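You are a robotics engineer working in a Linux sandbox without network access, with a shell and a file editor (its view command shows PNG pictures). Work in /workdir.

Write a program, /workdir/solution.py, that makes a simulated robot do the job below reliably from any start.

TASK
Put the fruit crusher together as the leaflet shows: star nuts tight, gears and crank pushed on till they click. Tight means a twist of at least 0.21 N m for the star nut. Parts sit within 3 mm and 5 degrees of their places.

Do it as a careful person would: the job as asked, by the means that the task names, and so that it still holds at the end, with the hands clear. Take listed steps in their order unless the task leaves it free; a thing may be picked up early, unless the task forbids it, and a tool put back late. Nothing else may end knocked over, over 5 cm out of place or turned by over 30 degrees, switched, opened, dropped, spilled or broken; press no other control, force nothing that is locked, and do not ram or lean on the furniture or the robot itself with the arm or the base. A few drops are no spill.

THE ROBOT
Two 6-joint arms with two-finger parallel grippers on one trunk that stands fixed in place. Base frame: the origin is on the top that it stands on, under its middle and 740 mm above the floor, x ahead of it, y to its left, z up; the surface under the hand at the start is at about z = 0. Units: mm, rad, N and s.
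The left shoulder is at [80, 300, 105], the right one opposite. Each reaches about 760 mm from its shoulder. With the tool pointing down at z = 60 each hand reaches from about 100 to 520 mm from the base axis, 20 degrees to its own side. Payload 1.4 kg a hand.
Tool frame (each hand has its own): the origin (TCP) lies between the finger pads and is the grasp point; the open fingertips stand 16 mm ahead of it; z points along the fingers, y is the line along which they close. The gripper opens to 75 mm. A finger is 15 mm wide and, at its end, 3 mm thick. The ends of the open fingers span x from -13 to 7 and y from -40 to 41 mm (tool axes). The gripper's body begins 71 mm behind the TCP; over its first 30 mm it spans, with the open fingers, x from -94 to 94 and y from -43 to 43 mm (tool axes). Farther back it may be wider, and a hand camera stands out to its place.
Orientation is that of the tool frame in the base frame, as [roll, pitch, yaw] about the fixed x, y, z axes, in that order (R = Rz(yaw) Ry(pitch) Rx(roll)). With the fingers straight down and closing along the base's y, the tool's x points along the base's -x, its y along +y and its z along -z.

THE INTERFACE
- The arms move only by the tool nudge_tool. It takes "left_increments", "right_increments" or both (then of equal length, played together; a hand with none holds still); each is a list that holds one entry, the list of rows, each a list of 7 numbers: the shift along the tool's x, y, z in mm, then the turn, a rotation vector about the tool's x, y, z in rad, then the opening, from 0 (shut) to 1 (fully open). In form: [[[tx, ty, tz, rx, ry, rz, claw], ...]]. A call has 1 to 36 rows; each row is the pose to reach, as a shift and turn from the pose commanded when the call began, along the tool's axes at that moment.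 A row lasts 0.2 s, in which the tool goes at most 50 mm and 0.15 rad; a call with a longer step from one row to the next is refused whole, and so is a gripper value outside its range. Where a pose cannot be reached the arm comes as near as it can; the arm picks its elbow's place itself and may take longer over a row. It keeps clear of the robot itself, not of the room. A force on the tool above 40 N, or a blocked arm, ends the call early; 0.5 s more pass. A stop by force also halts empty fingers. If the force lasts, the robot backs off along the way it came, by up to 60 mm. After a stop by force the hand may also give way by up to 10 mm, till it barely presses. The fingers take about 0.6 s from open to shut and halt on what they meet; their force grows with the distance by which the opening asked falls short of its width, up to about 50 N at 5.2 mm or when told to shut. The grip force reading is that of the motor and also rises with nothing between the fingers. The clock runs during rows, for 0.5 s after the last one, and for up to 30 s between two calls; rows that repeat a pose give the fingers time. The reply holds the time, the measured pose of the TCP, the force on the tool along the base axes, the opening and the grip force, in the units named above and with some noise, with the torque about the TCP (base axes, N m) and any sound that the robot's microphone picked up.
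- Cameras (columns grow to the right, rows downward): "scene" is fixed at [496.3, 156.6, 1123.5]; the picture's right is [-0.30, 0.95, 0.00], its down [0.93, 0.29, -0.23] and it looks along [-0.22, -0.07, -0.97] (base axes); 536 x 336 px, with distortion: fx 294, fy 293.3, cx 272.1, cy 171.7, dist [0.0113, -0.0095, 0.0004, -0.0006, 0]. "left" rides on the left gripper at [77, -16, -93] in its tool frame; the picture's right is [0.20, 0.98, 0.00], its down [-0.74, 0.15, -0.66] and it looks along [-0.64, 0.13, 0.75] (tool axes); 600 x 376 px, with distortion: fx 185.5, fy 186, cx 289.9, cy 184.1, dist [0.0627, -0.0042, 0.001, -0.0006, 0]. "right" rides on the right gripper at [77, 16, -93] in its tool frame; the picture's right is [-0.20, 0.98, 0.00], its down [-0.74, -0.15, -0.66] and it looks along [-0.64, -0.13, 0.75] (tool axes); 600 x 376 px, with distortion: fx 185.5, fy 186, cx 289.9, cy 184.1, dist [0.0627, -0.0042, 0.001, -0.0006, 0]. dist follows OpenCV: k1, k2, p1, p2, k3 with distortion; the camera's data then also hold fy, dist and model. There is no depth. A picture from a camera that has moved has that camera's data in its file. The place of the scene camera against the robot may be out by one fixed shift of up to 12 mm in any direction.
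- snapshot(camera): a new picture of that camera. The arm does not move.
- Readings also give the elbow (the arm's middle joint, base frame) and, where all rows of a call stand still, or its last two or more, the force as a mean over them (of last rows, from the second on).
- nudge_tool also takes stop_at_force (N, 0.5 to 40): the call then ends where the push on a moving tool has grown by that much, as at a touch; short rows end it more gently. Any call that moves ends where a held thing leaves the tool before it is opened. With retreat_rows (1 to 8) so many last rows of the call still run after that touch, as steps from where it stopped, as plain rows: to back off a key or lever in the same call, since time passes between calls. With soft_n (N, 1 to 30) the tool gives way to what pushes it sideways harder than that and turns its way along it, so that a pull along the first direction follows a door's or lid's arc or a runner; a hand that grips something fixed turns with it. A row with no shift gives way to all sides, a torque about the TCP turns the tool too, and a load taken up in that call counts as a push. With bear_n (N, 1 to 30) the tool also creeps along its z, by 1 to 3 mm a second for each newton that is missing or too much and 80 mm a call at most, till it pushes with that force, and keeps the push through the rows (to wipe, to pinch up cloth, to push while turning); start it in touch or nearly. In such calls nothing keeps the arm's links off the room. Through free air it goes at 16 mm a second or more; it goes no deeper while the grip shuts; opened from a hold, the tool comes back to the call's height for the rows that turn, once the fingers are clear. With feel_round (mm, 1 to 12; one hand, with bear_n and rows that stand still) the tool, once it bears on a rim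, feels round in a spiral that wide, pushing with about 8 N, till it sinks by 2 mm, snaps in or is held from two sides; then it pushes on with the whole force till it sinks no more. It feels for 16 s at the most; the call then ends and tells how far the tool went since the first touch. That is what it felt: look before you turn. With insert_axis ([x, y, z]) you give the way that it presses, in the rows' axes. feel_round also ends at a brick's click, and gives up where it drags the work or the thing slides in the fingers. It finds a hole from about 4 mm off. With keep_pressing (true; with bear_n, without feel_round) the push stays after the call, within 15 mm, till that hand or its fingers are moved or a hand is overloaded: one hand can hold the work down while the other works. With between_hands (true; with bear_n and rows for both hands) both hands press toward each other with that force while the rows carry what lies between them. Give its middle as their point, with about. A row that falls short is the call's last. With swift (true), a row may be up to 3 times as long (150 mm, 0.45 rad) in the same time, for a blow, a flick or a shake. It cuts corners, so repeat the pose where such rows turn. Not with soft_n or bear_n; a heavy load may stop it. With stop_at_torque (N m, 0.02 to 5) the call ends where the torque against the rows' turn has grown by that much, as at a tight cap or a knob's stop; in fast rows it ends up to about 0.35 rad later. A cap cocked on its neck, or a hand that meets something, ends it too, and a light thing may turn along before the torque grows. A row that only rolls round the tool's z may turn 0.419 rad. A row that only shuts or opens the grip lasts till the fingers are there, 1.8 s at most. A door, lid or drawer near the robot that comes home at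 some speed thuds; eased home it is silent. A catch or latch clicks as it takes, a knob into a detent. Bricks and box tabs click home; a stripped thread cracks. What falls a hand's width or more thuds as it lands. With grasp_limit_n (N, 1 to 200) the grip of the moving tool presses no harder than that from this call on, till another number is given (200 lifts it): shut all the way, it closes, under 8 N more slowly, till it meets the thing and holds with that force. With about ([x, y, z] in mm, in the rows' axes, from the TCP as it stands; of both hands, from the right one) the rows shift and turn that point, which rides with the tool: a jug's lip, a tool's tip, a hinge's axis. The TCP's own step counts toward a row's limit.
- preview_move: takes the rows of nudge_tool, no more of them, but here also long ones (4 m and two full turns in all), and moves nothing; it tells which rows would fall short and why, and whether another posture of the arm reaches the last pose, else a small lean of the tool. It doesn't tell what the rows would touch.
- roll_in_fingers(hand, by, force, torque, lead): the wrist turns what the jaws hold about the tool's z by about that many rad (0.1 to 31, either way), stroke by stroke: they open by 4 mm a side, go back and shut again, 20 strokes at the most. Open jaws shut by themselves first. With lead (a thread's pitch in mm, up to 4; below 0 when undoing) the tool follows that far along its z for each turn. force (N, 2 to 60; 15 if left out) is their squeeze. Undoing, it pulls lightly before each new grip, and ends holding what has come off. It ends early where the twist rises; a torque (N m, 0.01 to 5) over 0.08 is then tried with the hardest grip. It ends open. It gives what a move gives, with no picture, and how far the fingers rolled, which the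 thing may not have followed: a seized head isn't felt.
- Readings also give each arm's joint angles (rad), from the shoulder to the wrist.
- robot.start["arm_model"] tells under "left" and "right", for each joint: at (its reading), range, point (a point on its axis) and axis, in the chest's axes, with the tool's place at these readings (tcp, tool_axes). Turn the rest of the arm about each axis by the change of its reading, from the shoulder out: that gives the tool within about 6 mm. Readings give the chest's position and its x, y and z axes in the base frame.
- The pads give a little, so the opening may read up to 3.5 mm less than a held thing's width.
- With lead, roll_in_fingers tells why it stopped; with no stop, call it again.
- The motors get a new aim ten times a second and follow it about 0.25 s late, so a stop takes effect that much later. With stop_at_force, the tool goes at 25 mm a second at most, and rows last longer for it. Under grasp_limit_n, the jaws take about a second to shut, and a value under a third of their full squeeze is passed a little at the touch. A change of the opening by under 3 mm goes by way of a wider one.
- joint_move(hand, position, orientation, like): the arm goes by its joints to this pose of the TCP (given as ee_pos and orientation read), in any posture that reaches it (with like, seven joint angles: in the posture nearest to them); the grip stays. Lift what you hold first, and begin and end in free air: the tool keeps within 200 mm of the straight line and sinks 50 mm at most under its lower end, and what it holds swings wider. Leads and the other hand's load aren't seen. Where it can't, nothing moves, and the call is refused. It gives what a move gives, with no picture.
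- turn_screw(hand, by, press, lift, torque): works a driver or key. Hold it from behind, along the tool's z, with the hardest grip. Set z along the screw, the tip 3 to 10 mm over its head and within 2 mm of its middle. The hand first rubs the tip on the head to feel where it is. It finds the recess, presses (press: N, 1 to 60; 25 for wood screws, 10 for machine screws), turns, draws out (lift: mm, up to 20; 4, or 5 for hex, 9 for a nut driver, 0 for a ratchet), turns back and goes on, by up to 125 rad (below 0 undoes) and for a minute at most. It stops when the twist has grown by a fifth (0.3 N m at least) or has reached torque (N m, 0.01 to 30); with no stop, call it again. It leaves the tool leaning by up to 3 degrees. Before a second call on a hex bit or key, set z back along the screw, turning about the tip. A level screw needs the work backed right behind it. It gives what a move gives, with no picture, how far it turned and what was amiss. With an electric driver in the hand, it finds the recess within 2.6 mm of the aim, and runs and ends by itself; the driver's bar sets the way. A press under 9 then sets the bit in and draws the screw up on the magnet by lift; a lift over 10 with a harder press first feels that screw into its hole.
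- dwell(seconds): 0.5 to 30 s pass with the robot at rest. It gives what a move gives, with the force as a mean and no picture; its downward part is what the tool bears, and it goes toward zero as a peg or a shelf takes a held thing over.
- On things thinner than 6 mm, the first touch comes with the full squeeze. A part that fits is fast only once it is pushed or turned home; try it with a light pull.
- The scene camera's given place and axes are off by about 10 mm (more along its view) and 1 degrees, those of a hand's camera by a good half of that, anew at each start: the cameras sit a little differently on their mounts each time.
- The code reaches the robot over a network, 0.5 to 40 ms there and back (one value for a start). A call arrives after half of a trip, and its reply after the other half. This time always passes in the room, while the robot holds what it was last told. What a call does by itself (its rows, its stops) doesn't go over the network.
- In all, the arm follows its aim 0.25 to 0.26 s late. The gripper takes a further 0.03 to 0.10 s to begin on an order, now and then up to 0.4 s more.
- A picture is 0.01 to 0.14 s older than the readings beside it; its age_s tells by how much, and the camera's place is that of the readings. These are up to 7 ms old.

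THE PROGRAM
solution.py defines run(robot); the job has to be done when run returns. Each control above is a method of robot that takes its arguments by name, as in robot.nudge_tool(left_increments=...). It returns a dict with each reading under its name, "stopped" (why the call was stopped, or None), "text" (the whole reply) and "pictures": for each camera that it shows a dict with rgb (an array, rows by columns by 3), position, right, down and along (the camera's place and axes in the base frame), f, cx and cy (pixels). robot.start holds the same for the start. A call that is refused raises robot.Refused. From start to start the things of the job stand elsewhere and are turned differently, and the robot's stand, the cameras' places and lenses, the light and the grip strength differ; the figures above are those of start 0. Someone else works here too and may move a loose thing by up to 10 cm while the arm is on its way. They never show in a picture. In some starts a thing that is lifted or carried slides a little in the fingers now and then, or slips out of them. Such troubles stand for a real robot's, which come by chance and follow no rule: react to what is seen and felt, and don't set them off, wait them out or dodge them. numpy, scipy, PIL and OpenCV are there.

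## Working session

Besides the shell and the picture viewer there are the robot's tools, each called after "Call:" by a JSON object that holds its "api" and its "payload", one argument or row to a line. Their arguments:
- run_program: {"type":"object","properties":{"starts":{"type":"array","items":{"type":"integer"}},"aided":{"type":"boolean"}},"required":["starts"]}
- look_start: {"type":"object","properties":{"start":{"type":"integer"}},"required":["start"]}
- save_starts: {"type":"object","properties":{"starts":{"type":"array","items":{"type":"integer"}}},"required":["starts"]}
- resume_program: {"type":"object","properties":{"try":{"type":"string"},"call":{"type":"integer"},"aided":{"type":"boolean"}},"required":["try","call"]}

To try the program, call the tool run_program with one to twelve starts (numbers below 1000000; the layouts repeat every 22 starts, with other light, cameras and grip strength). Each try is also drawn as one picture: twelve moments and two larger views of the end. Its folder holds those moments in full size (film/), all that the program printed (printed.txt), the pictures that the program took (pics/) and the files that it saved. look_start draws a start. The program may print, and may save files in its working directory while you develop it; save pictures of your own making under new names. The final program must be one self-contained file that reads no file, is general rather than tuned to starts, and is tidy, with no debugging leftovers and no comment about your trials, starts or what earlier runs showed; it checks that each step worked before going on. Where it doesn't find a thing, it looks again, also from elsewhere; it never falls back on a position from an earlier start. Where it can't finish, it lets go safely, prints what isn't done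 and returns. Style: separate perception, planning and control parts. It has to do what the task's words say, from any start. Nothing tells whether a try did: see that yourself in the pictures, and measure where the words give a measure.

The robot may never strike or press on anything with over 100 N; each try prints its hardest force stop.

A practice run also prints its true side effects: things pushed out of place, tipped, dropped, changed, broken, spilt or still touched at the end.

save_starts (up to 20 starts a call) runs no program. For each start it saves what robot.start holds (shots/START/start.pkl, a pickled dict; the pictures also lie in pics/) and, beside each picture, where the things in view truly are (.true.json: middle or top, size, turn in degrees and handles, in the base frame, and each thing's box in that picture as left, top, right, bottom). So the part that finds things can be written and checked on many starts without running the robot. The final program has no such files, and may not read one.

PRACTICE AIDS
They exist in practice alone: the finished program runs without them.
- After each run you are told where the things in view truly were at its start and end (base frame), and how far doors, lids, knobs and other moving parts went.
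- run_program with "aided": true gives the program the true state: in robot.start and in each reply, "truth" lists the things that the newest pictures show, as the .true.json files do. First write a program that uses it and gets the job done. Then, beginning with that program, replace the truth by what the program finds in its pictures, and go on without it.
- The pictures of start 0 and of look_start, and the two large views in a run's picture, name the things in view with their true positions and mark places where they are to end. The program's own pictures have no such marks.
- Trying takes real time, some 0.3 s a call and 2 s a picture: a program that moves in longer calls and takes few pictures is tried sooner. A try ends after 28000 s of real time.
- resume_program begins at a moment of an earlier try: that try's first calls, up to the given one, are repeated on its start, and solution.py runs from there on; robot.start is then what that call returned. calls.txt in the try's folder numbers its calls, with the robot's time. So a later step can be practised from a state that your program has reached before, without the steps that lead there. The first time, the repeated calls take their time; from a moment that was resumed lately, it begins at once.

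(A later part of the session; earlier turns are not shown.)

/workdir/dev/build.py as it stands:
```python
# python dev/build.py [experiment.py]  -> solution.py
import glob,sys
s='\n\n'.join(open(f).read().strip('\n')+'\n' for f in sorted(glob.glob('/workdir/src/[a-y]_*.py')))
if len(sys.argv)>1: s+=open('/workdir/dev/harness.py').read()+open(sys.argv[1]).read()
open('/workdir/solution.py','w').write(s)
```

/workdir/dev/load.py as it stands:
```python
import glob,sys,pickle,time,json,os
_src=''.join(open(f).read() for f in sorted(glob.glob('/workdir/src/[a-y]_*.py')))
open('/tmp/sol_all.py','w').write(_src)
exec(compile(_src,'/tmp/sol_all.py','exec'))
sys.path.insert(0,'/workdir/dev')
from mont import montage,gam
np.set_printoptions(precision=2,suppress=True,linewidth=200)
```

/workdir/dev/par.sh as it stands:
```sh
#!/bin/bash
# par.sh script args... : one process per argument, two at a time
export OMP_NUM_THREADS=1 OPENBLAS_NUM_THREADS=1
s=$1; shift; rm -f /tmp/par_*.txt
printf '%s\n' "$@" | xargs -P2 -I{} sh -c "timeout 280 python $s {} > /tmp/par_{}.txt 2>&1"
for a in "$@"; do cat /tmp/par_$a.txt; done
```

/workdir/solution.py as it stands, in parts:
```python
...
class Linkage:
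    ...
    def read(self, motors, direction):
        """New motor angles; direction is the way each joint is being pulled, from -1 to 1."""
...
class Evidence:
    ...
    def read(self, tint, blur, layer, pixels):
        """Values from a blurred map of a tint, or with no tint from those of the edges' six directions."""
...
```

```bash
cd /workdir; cat src/i_eyes.py src/j_finding.py; cat dev/al.py
```

```text
# ======================================================================
# Perception II: looking at things that are roughly known
# ======================================================================

OPEN_FINGERS = open_fingers_shape()


class Eyes:
    def __init__(self, robot, world):
        self.robot, self.world, self.rng = robot, world, np.random.default_rng(0)
        self.board_hues = {}
        given = robot.start["pictures"]["scene"]
        axes = np.column_stack([given["right"], given["down"], given["along"]])
        self.scene_camera = Body(world.belief, None, pose(Rotation.from_matrix(axes).as_matrix(), given["position"]),
                                 spread((11, 11, 18), 0.8))

    def overview(self):
        """A new picture of the scene camera."""
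        picture = Picture(self.robot.snapshot(camera="scene")["pictures"]["scene"], self.scene_camera)
        picture.covers = [(shape, inverse(picture.pose) @ placed)
                          for hand in self.world.hands for shape, placed in hand.bodies()]
        self.gauge_light(picture)
        return picture

    def picture(self, hand):
        """A new picture of a hand's camera."""
        picture = Picture(self.robot.snapshot(camera=hand.name)["pictures"][hand.name], hand.camera)
        bodies = hand.bodies()[:3] + self.world.other(hand).bodies()
        picture.covers = [(shape, inverse(hand.camera.pose) @ placed) for shape, placed in bodies]
        self.gauge_light(picture)
        return picture

    def covers(self, picture, but=None):
        back = inverse(picture.pose)
        return picture.covers + [(shape, back @ placed) for shape, placed in self.world.bodies(but)]

    def gauge_light(self, picture):
        """Finds the colour that the bare board has in the picture."""
        board = self.world.board
        grid = np.stack(np.meshgrid(np.arange(-140, 141, 20), np.arange(-400, 401, 20), 0), -1).reshape(-1, 3)
        points = apply(inverse(picture.pose) @ board.pose, grid)
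        points = points[picture.in_sight(points, self.covers(picture), margin=6.0)]
        colours = self.board_hues.setdefault(picture.camera, [])
        if len(points) > 12 or not colours:
            pixels = picture.project(points)[None] if len(points) > 12 else self.rng.random((1, 500, 2)) * picture.size
            colours.append(np.median(picture.colours(pixels)[0], axis=0))
        hue = np.median([colour / colour[1] for colour in colours], axis=0)
        picture.board_colour = hue * math.sqrt(colours[-1][1] * np.median([colour[1] for colour in colours]))

    def sight(self, picture, thing, slack=0.0, twist=np.zeros(6)):
        """Fits the thing near where it is believed to be, or a twist away; slack is a covariance to search beyond that."""
        covariance = thing.belief.covariance_of(thing.jacobian_from(picture.camera))
        covariance = 1.5 * covariance + slack + thing.about_middle(spread(0.3, 0.2))
        return fit_shape(picture, thing.shape, inverse(picture.pose) @ thing.pose @ from_twist(twist), covariance,
                         self.covers(picture, thing), self.rng)

    def follow(self, picture, thing, slack=None, enough=SURE_FIT):
        """Learns from the picture where the thing is, and returns the sighting.

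        If it fits less than enough where it should be, it is sought as far around as the covariance slack.
        """
        sighting = self.sight(picture, thing)
        if slack is not None and sighting.score < enough and sighting.length > 20:
            twists = self.rng.multivariate_normal(np.zeros(6), slack, 14) * np.linspace(0, 1.3, 14)[:, None]
            other = max((self.sight(picture, thing, slack / 4, twist) for twist in twists),
                        key=lambda s: s.score * (s.length > 0.6 * sighting.length))
            if other.score > max(sighting.score + 0.12, GOOD_FIT + 0.05) and other.length > 40:
                self.world.belief.loosen(thing, slack)
                sighting = other
        if sighting.seen:
            self.accept(picture, thing, thing.shape, sighting, thing.kind.round)
            self.tell_ends_apart(thing, {picture: sighting})
        return sighting

    def check_loose_things(self, picture, but=None):
        """Forgets the things that the picture should show lying about, and does not."""
        for thing in self.world.things:
            if thing.kind.grips and thing.known and not thing.parent and thing is not but:
                if norm(thing.middle - picture.pose[:3, 3]) < 400:
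                    sighting = self.sight(picture, thing)
                    self.tell_ends_apart(thing, {picture: sighting})
                    if sighting.score < POOR_FIT and sighting.share > 0.6 and sighting.length > 60:
                        thing.forget()

    def tell_ends_apart(self, thing, sightings):
        """The pictures of a loose roller vote on which end of it is the drive end."""
        if thing.kind.drive_end and not thing.parent:
            for (picture, sighting), sign in itertools.product(sightings.items(), SIGNS):
                if sighting.seen:
                    placed = sighting.placed @ rot_x(PI * (sign < 0))
                    end = fit_shape(picture, thing.kind.drive_end, placed, spread(0.4, 0.3),
                                    self.covers(picture, thing) + [(BARREL, placed)], self.rng)
                    thing.votes += sign * (end.edges - 0.3) * min(end.length / 60, 1)
            if thing.votes < 0:
                thing.put(None, thing.pose @ rot_x(PI), spread((2, 2, 0.5), (0.5, 0.5, 2)))
                thing.votes = -thing.votes

    def accept(self, picture, body, shape, sighting, is_round=False):
        """Takes a sighting into the belief, allowing for errors that all of its edges share."""
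        middle = apply(sighting.placed, shape.middle)
        pixel, reach = norm(middle) / picture.focal[0], min(shape.radius, norm(middle) / 2)
        across = math.hypot(0.1, 0.15 * pixel)
        shared = spread((across, across, across * max(norm(middle) / reach, 1)), across / reach / DEG)
        to_body = adjoint(inverse(sighting.placed) @ axes_pose(middle, X, middle))
        shared = to_body @ shared @ to_body.T + is_round * np.diag([0, 0, 0, 0, 0, 1.0])
        damping = np.linalg.inv(np.eye(6) + sighting.information @ shared)

        def pull():
            residual = to_twist(inverse(body.pose) @ picture.pose @ sighting.placed)
            return damping @ (sighting.information @ residual + sighting.pull)

        body.belief.fuse(body.jacobian_from(picture.camera), damping @ sighting.information, pull)

    def find_own_fingers(self, hand, picture):
        """Finds how the camera sits on the hand, from the open fingers in its picture."""
        covariance = self.world.belief.covariance_of(hand.tool.jacobian_from(hand.camera))
        expected = inverse(hand.camera.local)
        sighting = max((fit_shape(picture, OPEN_FINGERS, expected, 1.5 * covariance, [], self.rng) for _ in range(3)),
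                       key=lambda s: s.score)
        if sighting.score > 0.45:
            self.accept(picture, hand.tool, OPEN_FINGERS, sighting)
        return sighting
# ======================================================================
# Perception III: finding things that may lie anywhere
# ======================================================================

CELL = 3.0
KIND_GROUPS = {(FRAME,): ("green",), (BLACK_ROLLER,): ("black",), (HOPPER, DISH, WHITE_ROLLER): ("white", "grey"),
               (CRANK,): ("red",), (NUT, BLACK_GEAR): ("black",), (BEARING,): ("brass",), (WHITE_GEAR,): ("white",)}
LYING_FLAT = spread((20, 20, 0.4), (0.4, 0.4, 15))


class Guess(Thing):
    """That a thing of some kind lies at some place: a belief of its own, with what each picture says to it."""

    def __init__(self, kind, placed, covariance):
        super().__init__(Belief(), kind)
        self.put(None, placed, covariance)
        self.sightings = {}

    @property
    def support(self):
        return sum(min(s.share, s.length / 150)
                   * max(min(s.score - LIKELY_FIT, max(s.tint - 0.12, s.edges - 0.72)), -0.15)
                   for s in self.sightings.values())

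    @property
    def is_seen_from_two_sides(self):
        rays = np.array([unit(picture.pose[:3, 3] - self.middle) for picture, sighting in self.sightings.items()
                         if sighting.score > LIKELY_FIT and sighting.share > 0.5])
        return len(rays) > 1 and (rays @ rays.T).min() < math.cos(15 * DEG)

    def is_like(self, other):
        if self.kind is other.kind and self.kind.drive_end:
            return norm((self.pose - other.pose)[:3, 3]) < 5 and abs(self.pose[:3, 2] @ other.pose[:3, 2]) > 0.96
        return (self.kind is other.kind and norm(self.middle - other.middle) < 5
                and self.kind.angle_between(self.pose, other.pose) < 16 * DEG)


class Finder:
    """Gathers pictures, guesses from each what lies where, and weighs each guess in all the others."""

    CONVINCING, LEAD = 0.25, 0.06

    def __init__(self, eyes):
        self.eyes, self.world = eyes, eyes.world
        self.album, self.guesses, self.challenged, self.studied = [], [], [], 0

    def __enter__(self):
        self.unknowns = len(self.world.belief.unknowns)
        return self

    def __exit__(self, *_):
        self.world.belief.keep_first(self.unknowns)

    def add(self, picture):
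        picture.camera = picture.camera.frozen()
        self.album.append(picture)

    def missing(self, kind):
        return [thing for thing in self.world.things if thing.kind is kind and not thing.known]

    def patches(self, picture, tints, height):
        """The middles and areas of tinted patches that no known thing explains, the largest first."""
        xs, ys = np.arange(*WORK_AREA[0], CELL), np.arange(*WORK_AREA[1], CELL)
        points = grid(xs, ys, height)
        seen = apply(inverse(picture.pose), points)
        colours = picture.colours(picture.project(seen).reshape(len(xs), len(ys), 2))
        tinted = np.max([picture.likeness(colours, tint) for tint in tints], axis=0).ravel() > 0.5
        rays = unit(picture.pose[:3, 3] - points)
        tinted &= rays[:, 2] > 0.4
        if "white" in tints:
            tinted &= (points - rays * height / rays[:, 2:])[:, 0] < self.world.board.middle[0] + TABLE_FRONT
        covers = self.eyes.covers(picture) + [(STAND, inverse(picture.pose))]
        tinted[tinted] = picture.in_sight(seen[tinted], covers, margin=4.0)
        mask = cv2.morphologyEx(tinted.reshape(len(xs), len(ys)).astype(np.uint8), cv2.MORPH_CLOSE, np.ones((3, 3)))
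        _, _, stats, middles = cv2.connectedComponentsWithStats(mask)
        patches = [(np.array([xs[0] + CELL * row, ys[0] + CELL * column, height]), CELL ** 2 * cells)
                   for (column, row), cells in zip(middles[1:], stats[1:, cv2.CC_STAT_AREA])]
        return sorted(patches, key=lambda patch: -patch[1])[:14]

    def hints(self, overview):
        """Where the scene camera shows something that is tinted like a missing thing."""
        return [spot for kinds, tints in KIND_GROUPS.items() for spot, area in self.patches(overview, tints, 22.0)
                if any(self.missing(kind) and kind.patch_area[0] < area < kind.patch_area[1] for kind in kinds)]

    def wishes(self, hints):
        """Points to look at, and how much each is wished for: hints and guesses most, and where a thing last was."""
        cells = grid(np.arange(*WORK_AREA[0], 40) + 20, np.arange(*WORK_AREA[1], 40) + 20, 22)
        points = np.vstack([cells, *hints])
        wishes = np.array([np.clip((110 - self.world.beyond_board(point)[0]) / 80, 0.03, 1) for point in points])
        wishes[len(cells):] *= 15
        for shape, placed in self.world.bodies():
            wishes *= np.linalg.norm((points - apply(placed, shape.middle))[:, :2], axis=1) > shape.radius / 2
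            wishes *= in_the_open([(shape, placed)], apply(placed, shape.middle) + 2000 * Z, points)
        places = [thing.middle * (1, 1, 0) + 22 * Z for thing in self.world.things if thing.was_known and not thing.known]
        for place in places:
            wishes *= 1 + 6 * (np.linalg.norm(points - place, axis=1) < 120)
        spots = [(place, 60) for place in places]
        for guess in self.guesses:
            ends = apply(guess.pose, guess.shape.middle + np.outer(SIGNS, guess.shape.high - guess.shape.middle) / 2)
            spots += [(end * (1, 1, 0) + 22 * Z, 150 * min(guess.support, 0.3)) for end in ends]
        points, wishes = np.vstack([points, *(spot for spot, _ in spots)]), np.r_[wishes, [wish for _, wish in spots]]
        return points[wishes > 0], wishes[wishes > 0]

    def ways_to_lie(self, kind, spot):
        """The poses that a thing can have at a spot, and how freely it may depart from them."""
        step = np.clip(12 / kind.shape.radius, 10 * DEG, 30 * DEG)
        halves = [PI / (kind.symmetry if abs(rest[2, 2]) > 0.99 else 1) for rest in kind.rests]
        turns = [rot_z(yaw) @ rest for rest, half in zip(kind.rests, halves) for yaw in np.arange(-half, half - 0.01, step)]
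        beyond, outward = self.world.beyond_board(spot)
        if kind is FRAME or abs(beyond) > min(kind.shape.radius + 8, 45):
            level = BOARD_TOP if kind is FRAME or beyond < 0 else 0.0
            return [kind.standing(t, *spot[:2], level) for t in turns], spread((3, 3, 0.4), (0.4, 0.4, step / 3 / DEG))
        poses = [kind.standing(t, *spot[:2], BOARD_TOP if beyond < 2 else 0.0) for t in turns]
        for tilt in (10, 20, 30) if kind.round else (20,):
            leaning = turn(np.cross(Z, outward) * tilt * DEG * min(30 / kind.shape.radius, 1))
            poses += [kind.standing(leaning @ t, *spot[:2], 1.0) for t in turns]
        lean = min(150 / kind.shape.radius, 6)
        return poses, spread(4, (lean, lean, step / 3 / DEG))

    def weigh(self, guess, picture):
        """Lets a picture speak for or against a guess, and refine it."""
        if norm(picture.pose[:3, 3] - guess.middle) > 420 and guess.kind is not FRAME:
            return
        view = copy.copy(picture)
        anchor = self.world.frame if self.world.frame.known else picture.camera
        error = self.world.belief.covariance_of(picture.camera.jacobian_from(anchor))
        view.camera = Body(guess.belief, None, picture.pose, error)
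        sighting = self.eyes.sight(view, guess)
        if sighting.share > 0.3:
            guess.sightings[picture] = sighting
            if sighting.seen:
                self.eyes.accept(view, guess, guess.shape, sighting, guess.kind.round)

    def rough_scores(self, evidence, shape, placed, offsets):
        """How well the shape fits when shifted by each offset, times the share of it that shows; and that share."""
        picture = evidence.picture
        back = inverse(picture.pose)
        contour = Contour(picture, shape, back @ placed, picture.covers, most=70)
        if len(contour.pixels) < 12:
            return np.zeros(len(offsets)), 0.0
        blur = np.clip(shape.radius / 35 * picture.focal[0] / norm(apply(back @ placed, shape.middle)), 1.2, 3.2)
        points = apply(back @ placed, contour.edges.points) + (offsets @ back[:3, :3].T)[:, None]
        return contour.share * evidence.scores(contour, picture.project(points), round(2 * blur) / 2 + 0.2), contour.share

    def guesses_at(self, pictures, kind, spot):
        """The likeliest ways for a thing of this kind to lie near a spot, each weighed in the first of the pictures."""
        reach = kind.patch_offset
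        steps = np.linspace(-reach, reach, 2 * int(reach / max(2.3, kind.shape.radius / 22) + 1) + 1)
        offsets, rough, guesses = grid(steps, steps, 0), [], []
        poses, covariance = self.ways_to_lie(kind, spot)
        maps = [picture.evidence_round(spot, kind.shape.radius + reach) for picture in pictures]
        for placed in poses:
            scores, shares = map(sum, zip(*(self.rough_scores(evidence, kind.shape, placed, offsets) for evidence in maps)))
            rough.append(((scores.max() + 0.15) / (shares + 0.6), moved(placed, offsets[scores.argmax()])))
        for _, placed in sorted(rough, key=lambda pair: -pair[0]):
            if sum(guess.pose[2, :3] @ placed[2, :3] > 0.7 for guess in guesses) >= 1 + 5 // len(kind.rests) or len(guesses) > 8:
                continue
            guesses.append(Guess(kind, placed, covariance + spread(np.array([1, 1, 0]) * (1.5 + kind.shape.radius / 30), 0)))
            self.weigh(guesses[-1], pictures[0])
            if len(guesses) > 2 and max(guess.support for guess in guesses) < -0.04:
                break
        return guesses

    def pursue(self, picture, kind, spot, helpers):
        """Adds to the guesses what a picture, with so many others, suggests at a spot; each is weighed in all."""
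        others = [other for other in self.album if other is not picture]
        qualities = view_quality(np.array([other.pose for other in self.album]), spot, self.world.bodies())
        others.sort(key=lambda other: -qualities[self.album.index(other)])
        helpers = [other for other in others[:helpers] if qualities[self.album.index(other)] > 0.1]
        for guess in sorted(self.guesses_at([picture] + helpers, kind, spot), key=lambda guess: -guess.support)[:5]:
            if guess.support > 0 and not any(guess.is_like(other) for other in self.guesses):
                for other in others:
                    if guess.support > -0.1:
                        self.weigh(guess, other)
                self.guesses.append(guess)

    def is_sure(self, guess):
        """Whether the pictures bear a guess out, and better than any other for the same place."""
        rivals = [other.support for other in self.guesses if other.overlaps(guess) and not other.is_like(guess)]
        return (guess.support > self.CONVINCING and guess.is_seen_from_two_sides
                and guess.support > max(rivals, default=0) + self.LEAD * (len(guess.sightings) < 6))

    def adopt(self, guess):
        """Takes a guess for one of the missing things of its kind."""
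        thing, level = self.missing(guess.kind)[0], guess.kind.at_rest(guess.pose, self.world.ground(guess.middle))
        thing.put(None, level, LYING_FLAT)
        if abs(thing.middle[2] - guess.middle[2]) > 3 or guess.kind.angle_between(level, guess.pose) > 7 * DEG:
            thing.put(None, guess.pose, spread(10, 10))
        for picture, sighting in guess.sightings.items():
            if sighting.score > LIKELY_FIT:
                self.eyes.accept(picture, thing, thing.shape, sighting, thing.kind.round)
        self.eyes.tell_ends_apart(thing, guess.sightings)

    def challenge(self, guess):
        """Seeks other ways for the thing to lie at a guess's place, in the pictures that show it best."""
        pictures = sorted(guess.sightings, key=lambda picture: -guess.sightings[picture].length)
        for picture in pictures[:2 * (len(guess.kind.rests) > 1)]:
            self.pursue(picture, guess.kind, guess.middle, 0)
        reversed_guess = Guess(guess.kind, turned(guess.pose, PI * Z, guess.pose[:3, 3]), spread((2, 2, 0.4), (0.4, 0.4, 2)))
        if not guess.kind.drive_end and not any(reversed_guess.is_like(other) for other in self.guesses):
            for picture in pictures:
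                self.weigh(reversed_guess, picture)
            self.guesses.append(reversed_guess)
        self.challenged.append(guess.middle)

    def settle(self, forced=False):
        """Takes the guesses that have become sure into the world, and drops those that cannot hold."""
        for guess in sorted(self.guesses, key=lambda guess: -guess.support):
            if guess.support > self.CONVINCING and all(norm(guess.middle - place) > 15 for place in self.challenged):
                self.challenge(guess)
        for guess in sorted(self.guesses, key=lambda guess: -guess.support):
            if guess.support < 0 or not self.missing(guess.kind) or not self.world.has_room(guess):
                self.guesses.remove(guess)
            elif self.is_sure(guess) or forced and guess.support > self.CONVINCING / 2:
                self.adopt(guess)
                self.guesses.remove(guess)

    def leads(self, pictures, kinds):
        """The patches in the pictures that may be things of these kinds, the most promising first."""
        leads, least = [], min(kind.patch_area[0] for kind in kinds)
        for picture in pictures:
            leads += [(view_quality(picture.pose[None], spot)[0] * min(area / least, 4), picture, spot, area)
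                      for spot, area in self.patches(picture, KIND_GROUPS[kinds], 22.0) if area > least]
        return [lead[1:] for lead in sorted(leads, key=lambda lead: -lead[0]) if lead[0] > 0.25]

    def study(self):
        """Goes through the pictures that are new."""
        new, self.studied = self.album[self.studied:], len(self.album)
        for guess, picture in itertools.product(self.guesses, new):
            self.weigh(guess, picture)
        for kinds in (kinds for kinds in KIND_GROUPS if any(map(self.missing, kinds))):
            tried = []
            for picture, spot, area in self.leads(new, kinds):
                found = [thing for thing in self.world.things if thing.known and thing.kind in kinds]
                tries = sum(norm(spot - other) < 25 for other in tried)
                if tries < 3 and all(norm(spot - thing.middle) > 0.9 * thing.shape.radius for thing in found):
                    tried.append(spot)
                    for kind in filter(self.missing, kinds):
                        if kind.patch_area[0] < area < kind.patch_area[1]:
                            self.pursue(picture, kind, spot, 2 * (tries == 1))
                    self.settle()
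        self.settle()
# loads a sweep:  J,F,truth = album('019_start3')
from rp import *
exec(open('/workdir/dev/harness.py').read())
class Rb:
    robot=None
def album(run):
    R=replies(run);shots=[r[2] for r in R[1:] if r[0]=='snapshot'];rb=Rb();rb.start=R[0][2]
    J,F=load_state(f'/workdir/runs/{run}/state_a.pkl',rb);truth=[]
    for p in F.album: p.image=Picture(shot(shots[p.number-1])[1],None).image
    for T in [p.truth for p in F.album[::-1]]+[rb.start['truth']]:
        for t in T:
            if t['name'] in KN and not any(u['name']==t['name'] and (t['name'] not in('bearing','star nut') or np.allclose(u['centre'],t['centre'],atol=5)) for u in truth): truth.append(t)
    relate(J,truth)
    return J,F,truth
def relate(J,truth):
    rb=J.robot
    Fc=[t['centre'] for t in rb.start['truth'] if t['name']=='crusher frame'][0];fr=J.world.frame.pose
    if fr[0,0]<0: fr=fr@rot_z(PI)
    M=fr@inverse(shift(Fc[0],Fc[1],12))
    for t in truth: t['pose']=M@pose_from_truth(t);t['mid']=apply(M,t['centre']);t['kind']=KN[t['name']]
def verdict(g,truth):
    t=min(truth,key=lambda t:norm(t['mid']-g.middle)+30*(t['kind'] is not g.kind));d=g.middle-t['mid']
    if t['kind'] is not g.kind or norm(d)>9: return False,f"FALSE near {t['name']} {norm(d):.0f}",t
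    a=g.kind.angle_between(g.pose,t['pose'])/DEG;flat=t['tilt']<3 or g.kind is CRANK and t['tilt']<20 or g.kind.round
    da=a if flat else abs(math.acos(np.clip(g.pose[2,2],-1,1))/DEG-t['tilt'])
    return (da<20 or g.kind is NUT and t['tilt']<3 and g.pose[2,2]>.97),f"d {d.round(1)} a {da:.0f} tilt {t['tilt']:.0f}",t
def say(g): return ' '.join(f"{p.number}:{s.edges*100:.0f}/{s.tint*100:.0f}"+(f"s{s.share*10:.0f}" if s.share<.9 else '') for p,s in g.sightings.items())
```

```bash
cd /workdir; cat src/g_world.py; grep -n "votes\|newly_lost" src/*.py
```

```text
# ======================================================================
# The world as the robot believes it to be
# ======================================================================

WORK_AREA = ((80, 560), (-620, 700))


def about_middle(shape, room_pose, covariance):
    """The covariance of a shape's twist, from one in the room's axes about its middle."""
    a = adjoint(shift(*shape.middle) @ pose(room_pose[:3, :3].T))
    return a @ covariance @ a.T


class Thing(Body):
    def __init__(self, belief, kind):
        super().__init__(belief, None, np.eye(4), np.zeros((6, 6)))
        self.kind, self.shape, self.known, self.was_known = kind, kind.shape, False, False
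        self.newly_lost, self.votes = False, 0.0

    @property
    def middle(self):
        return apply(self.pose, self.shape.middle)

    def put(self, parent, room_pose, covariance):
        """The covariance is given in the room's axes."""
        super().put(parent, room_pose, about_middle(self.shape, room_pose, covariance))
        self.known = self.was_known = True

    def forget(self):
        """The thing's pose is kept only as the place where it was last seen."""
        self.put(None, self.pose, np.zeros((6, 6)))
        self.known, self.newly_lost, self.votes = False, True, 0.0

    def overlaps(self, other):
        if norm(self.middle - other.middle) > self.shape.radius + other.shape.radius:
            return False
        small, large = sorted((self, other), key=lambda thing: thing.shape.radius)
        points = apply(inverse(large.pose) @ small.pose, small.shape.skin(small.shape.radius / 8))
        return large.shape.outside_by(points).min() < -2.5 or norm(self.middle - other.middle) < small.shape.radius / 2

    def about_middle(self, covariance):
        """The covariance of the thing's twist, from one in the room's axes."""
        return about_middle(self.shape, self.pose, covariance)

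    def about_parent(self, covariance):
        """The covariance of the thing's twist, from one in its parent's axes."""
        a = adjoint(inverse(self.local))
        return a @ covariance @ a.T


class Hand(Linkage):
    """An arm with its gripper."""

    def __init__(self, belief, chest, name):
        super().__init__(belief, chest, SIDES[name])
        self.name, self.camera_shape = name, camera_shape(SIDES[name])
        self.gap, self.held, self.grip, self.gripped_gap = FULL_GAP, None, None, 0.0

    def fingers(self, tool, gap):
        return [(finger, tool @ shift(y=sign * gap / 2)) for finger, sign in zip(FINGERS, SIGNS)]

    @property
    def has_lost_part(self):
        return bool(self.held) and self.gap < 0.4 * self.gripped_gap

    def grip_slack(self, millimetres, degrees):
        """The covariance of a shift of the held part between the pads, which leave it play mostly along themselves."""
        across = degrees * (0.1 if self.held.kind.small and self.grip.mounts else 0.4)
        spin = spread(0, (0, 0, degrees * (self.held.kind in (NUT, CRANK))))
        return self.held.about_parent(spread(millimetres * np.array([1, 0.2, 1]), (across, degrees, across))) + spin

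    def bodies(self, motors=None):
        """The shapes of the whole arm, each with its pose, as it stands or at other joint angles."""
        motors = self.motors if motors is None else motors
        tool, links = self.tool_at(motors), self.links_at(motors)
        return (self.fingers(tool, self.gap) + [(PALM, tool), (self.camera_shape, tool)]
                + [(shape, links[k]) for k, shape in LINK_SHAPES.items()])


class World:
    def __init__(self):
        self.belief = Belief()
        chest = Body(self.belief, None, shift(z=105) @ rot_y(-1 * DEG), spread((5, 4, 3.5), (0.6, 1.0, 1.8)))
        self.hands = [Hand(self.belief, chest, name) for name in SIDES]
        self.things = []
        self.board, self.frame = self.add(BOARD), self.add(FRAME)
        self.board.local = shift(330, 0, BOARD_TOP)

    def add(self, kind):
        self.things.append(Thing(self.belief, kind))
        return self.things[-1]

    @property
    def unseen_height(self):
        """How high the things may stand whose places are not known."""
        return max((BOARD_TOP + thing.kind.height for thing in self.things if not thing.known), default=0.0)

    def bodies(self, but=None):
        """The shapes of the known things on the board, each with its pose."""
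        return [(thing.shape, thing.pose) for thing in self.things if thing.known and thing not in (but, self.board)]

    def other(self, hand):
        return self.hands[hand is self.hands[0]]

    def holder(self, thing):
        return next((hand for hand in self.hands if hand.held is thing), None)

    def beyond_board(self, point):
        """How far a point lies beyond the board's nearest edge, and the way out over that edge."""
        local = apply(inverse(self.board.pose), point)[:2]
        beyond = np.abs(local) - self.board.shape.high[:2]
        return beyond.max(), self.board.pose[:3, beyond.argmax()] * np.sign(local[beyond.argmax()])

    def ground(self, point):
        return BOARD_TOP if not self.board.known or self.beyond_board(point)[0] < 0 else 0.0

    def has_room(self, thing):
        """Whether a thing stays out of the known ones."""
        return not any(thing.overlaps(other) for other in self.things if other.known and other is not self.board)
src/g_world.py:18:        self.newly_lost, self.votes = False, 0.0
src/g_world.py:32:        self.known, self.newly_lost, self.votes = False, True, 0.0
src/i_eyes.py:93:                    thing.votes += sign * (end.edges - 0.3) * min(end.length / 60, 1)
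src/i_eyes.py:94:            if thing.votes < 0:
src/i_eyes.py:96:                thing.votes = -thing.votes
src/p_scout.py:40:            thing.newly_lost = False
src/q_job.py:20:            self.scout.find_again([part for part in self.parts if part in spare or part.newly_lost])
```

```bash
cd /workdir/dev; export OMP_NUM_THREADS=1 OPENBLAS_NUM_THREADS=1; cat rp.py | head -30; grep -q "Thing.votes" al.py || sed -i 's/^class Rb:/Thing.votes=0.0;Thing.newly_lost=False\nclass Rb:/' al.py; time ./par.sh s5.py 0 5 12 18
```

```text
# replies of a run:  from rp import *;  R=replies('010_start8')
from load import *
def replies(run):
    f=open(f'/workdir/runs/{run}/replies.pkl','rb');R=[]
    while True:
        try: R.append(pickle.load(f))
        except EOFError: return R
def shot(r):
    k,p=list(r['pictures'].items())[0];p=dict(p)
    if p['rgb'].ndim<3: p['rgb']=cv2.imdecode(p['rgb'],1)
    return k,p
def show(R,a,b):
    for i in range(a,min(b,len(R))):
        n,kw,r=R[i]
        if n=='snapshot': print(i,'pic',kw['camera']);continue
        h=kw.get('hand') or [k for k in kw if 'incr' in k][0].split('_')[0]
        print(i,n[:5],h[0],len(kw.get(h+'_increments',[[]])[0]),r['clock'],np.array(r[h+'_ee_pos']),np.array(r[h+'_joint angles'])[[0,1,3,4,5,6]],'F',r[h+'_wrist_force'],r[h+'_ft_torque'],r[h+'_finger_gap'],r['stopped'] or '')
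if __name__=='__main__': show(replies(sys.argv[1]),int(sys.argv[2]),int(sys.argv[3]))
== start 0 45s 59 pursuits 44 guesses; least true support 0.27
  MISSED star nut [211.0, 461.0, 12.0] 3
      star nut 0.11 True d [-0.2  0.4 -1.6] a 1 tilt 3 13:52/52 20:55/44
      star nut 0.09 True d [-2.6  4.3  2.4] a 142 tilt 3 13:59/37 20:54/35
  MISSED star nut [437.0, 123.0, 24.0] 0
      star nut 0.17 True d [ 0.4 -0.4 -1.4] a 3 tilt 0 5:60/40 6:54/33 13:53/21s7 20:60/36 15:53/36
      star nut -0.12 False FALSE near star nut 10 5:50/47 6:34/2
== start 5 54s 72 pursuits 69 guesses; least true support 0.41
  MISSED hopper [301.0, -384.0, 46.0] 0
      hopper 0.16 True d [-0.1 -0.2 -0.4] a 0 tilt 0 19:63/60s8 13:58/36s8
  MISSED black gear [515.0, 317.0, 16.0] 18
      black gear 0.49 False d [-1.4  2.3  1.8] a 5 tilt 18 17:83/83s4 15:78/81
      black gear 0.49 False d [ 2.   0.8 -0.7] a 5 tilt 18 17:79/78s4 15:79/83
== start 12 50s 76 pursuits 59 guesses; least true support 0.35
  MISSED bearing [135.0, 35.0, 17.0] 0
      bearing 0.21 False d [-0.8 -0.7 -0.9] a 0 tilt 0 15:71/59
      bearing 0.08 False d [-0.7 -0.7 -0.7] a 176 tilt 0 15:60/39
  MISSED star nut [229.0, 430.0, 24.0] 0
      star nut 0.29 False d [-1.1  1.9 -3.7] a 7 tilt 0 21:82/75
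      star nut 0.24 False FALSE near star nut 11 21:74/75 13:59/6s5
== start 18 46s 53 pursuits 66 guesses; least true support 0.56
  MISSED star nut [98.0, 441.0, 12.0] 180
      star nut 0.21 False d [-0.8  0.4 -1.5] a 0 tilt 180 16:70/60
      star nut 0.01 False FALSE near star nut 10 16:52/35
real	1m43.443s
user	3m15.841s
sys	0m1.387s
```

```bash
cd /workdir/dev; export OMP_NUM_THREADS=1 OPENBLAS_NUM_THREADS=1; python build.py xfull.py; tail -5 ../solution.py; python -c "import ast;ast.parse(open('/workdir/solution.py').read())"
```

```text
    if z @ th.pose[:3, 2] < 0: log('FLIP', th.kind.name, th.pose[:3, 2], round(th.votes, 2))
Thing.forget = forget; Eyes.tell_ends_apart = ends
def main(robot):
    Job.MOST_SETBACKS = 4; JOB[0] = Job(robot); JOB[0].run()
run = guarded(main)
```

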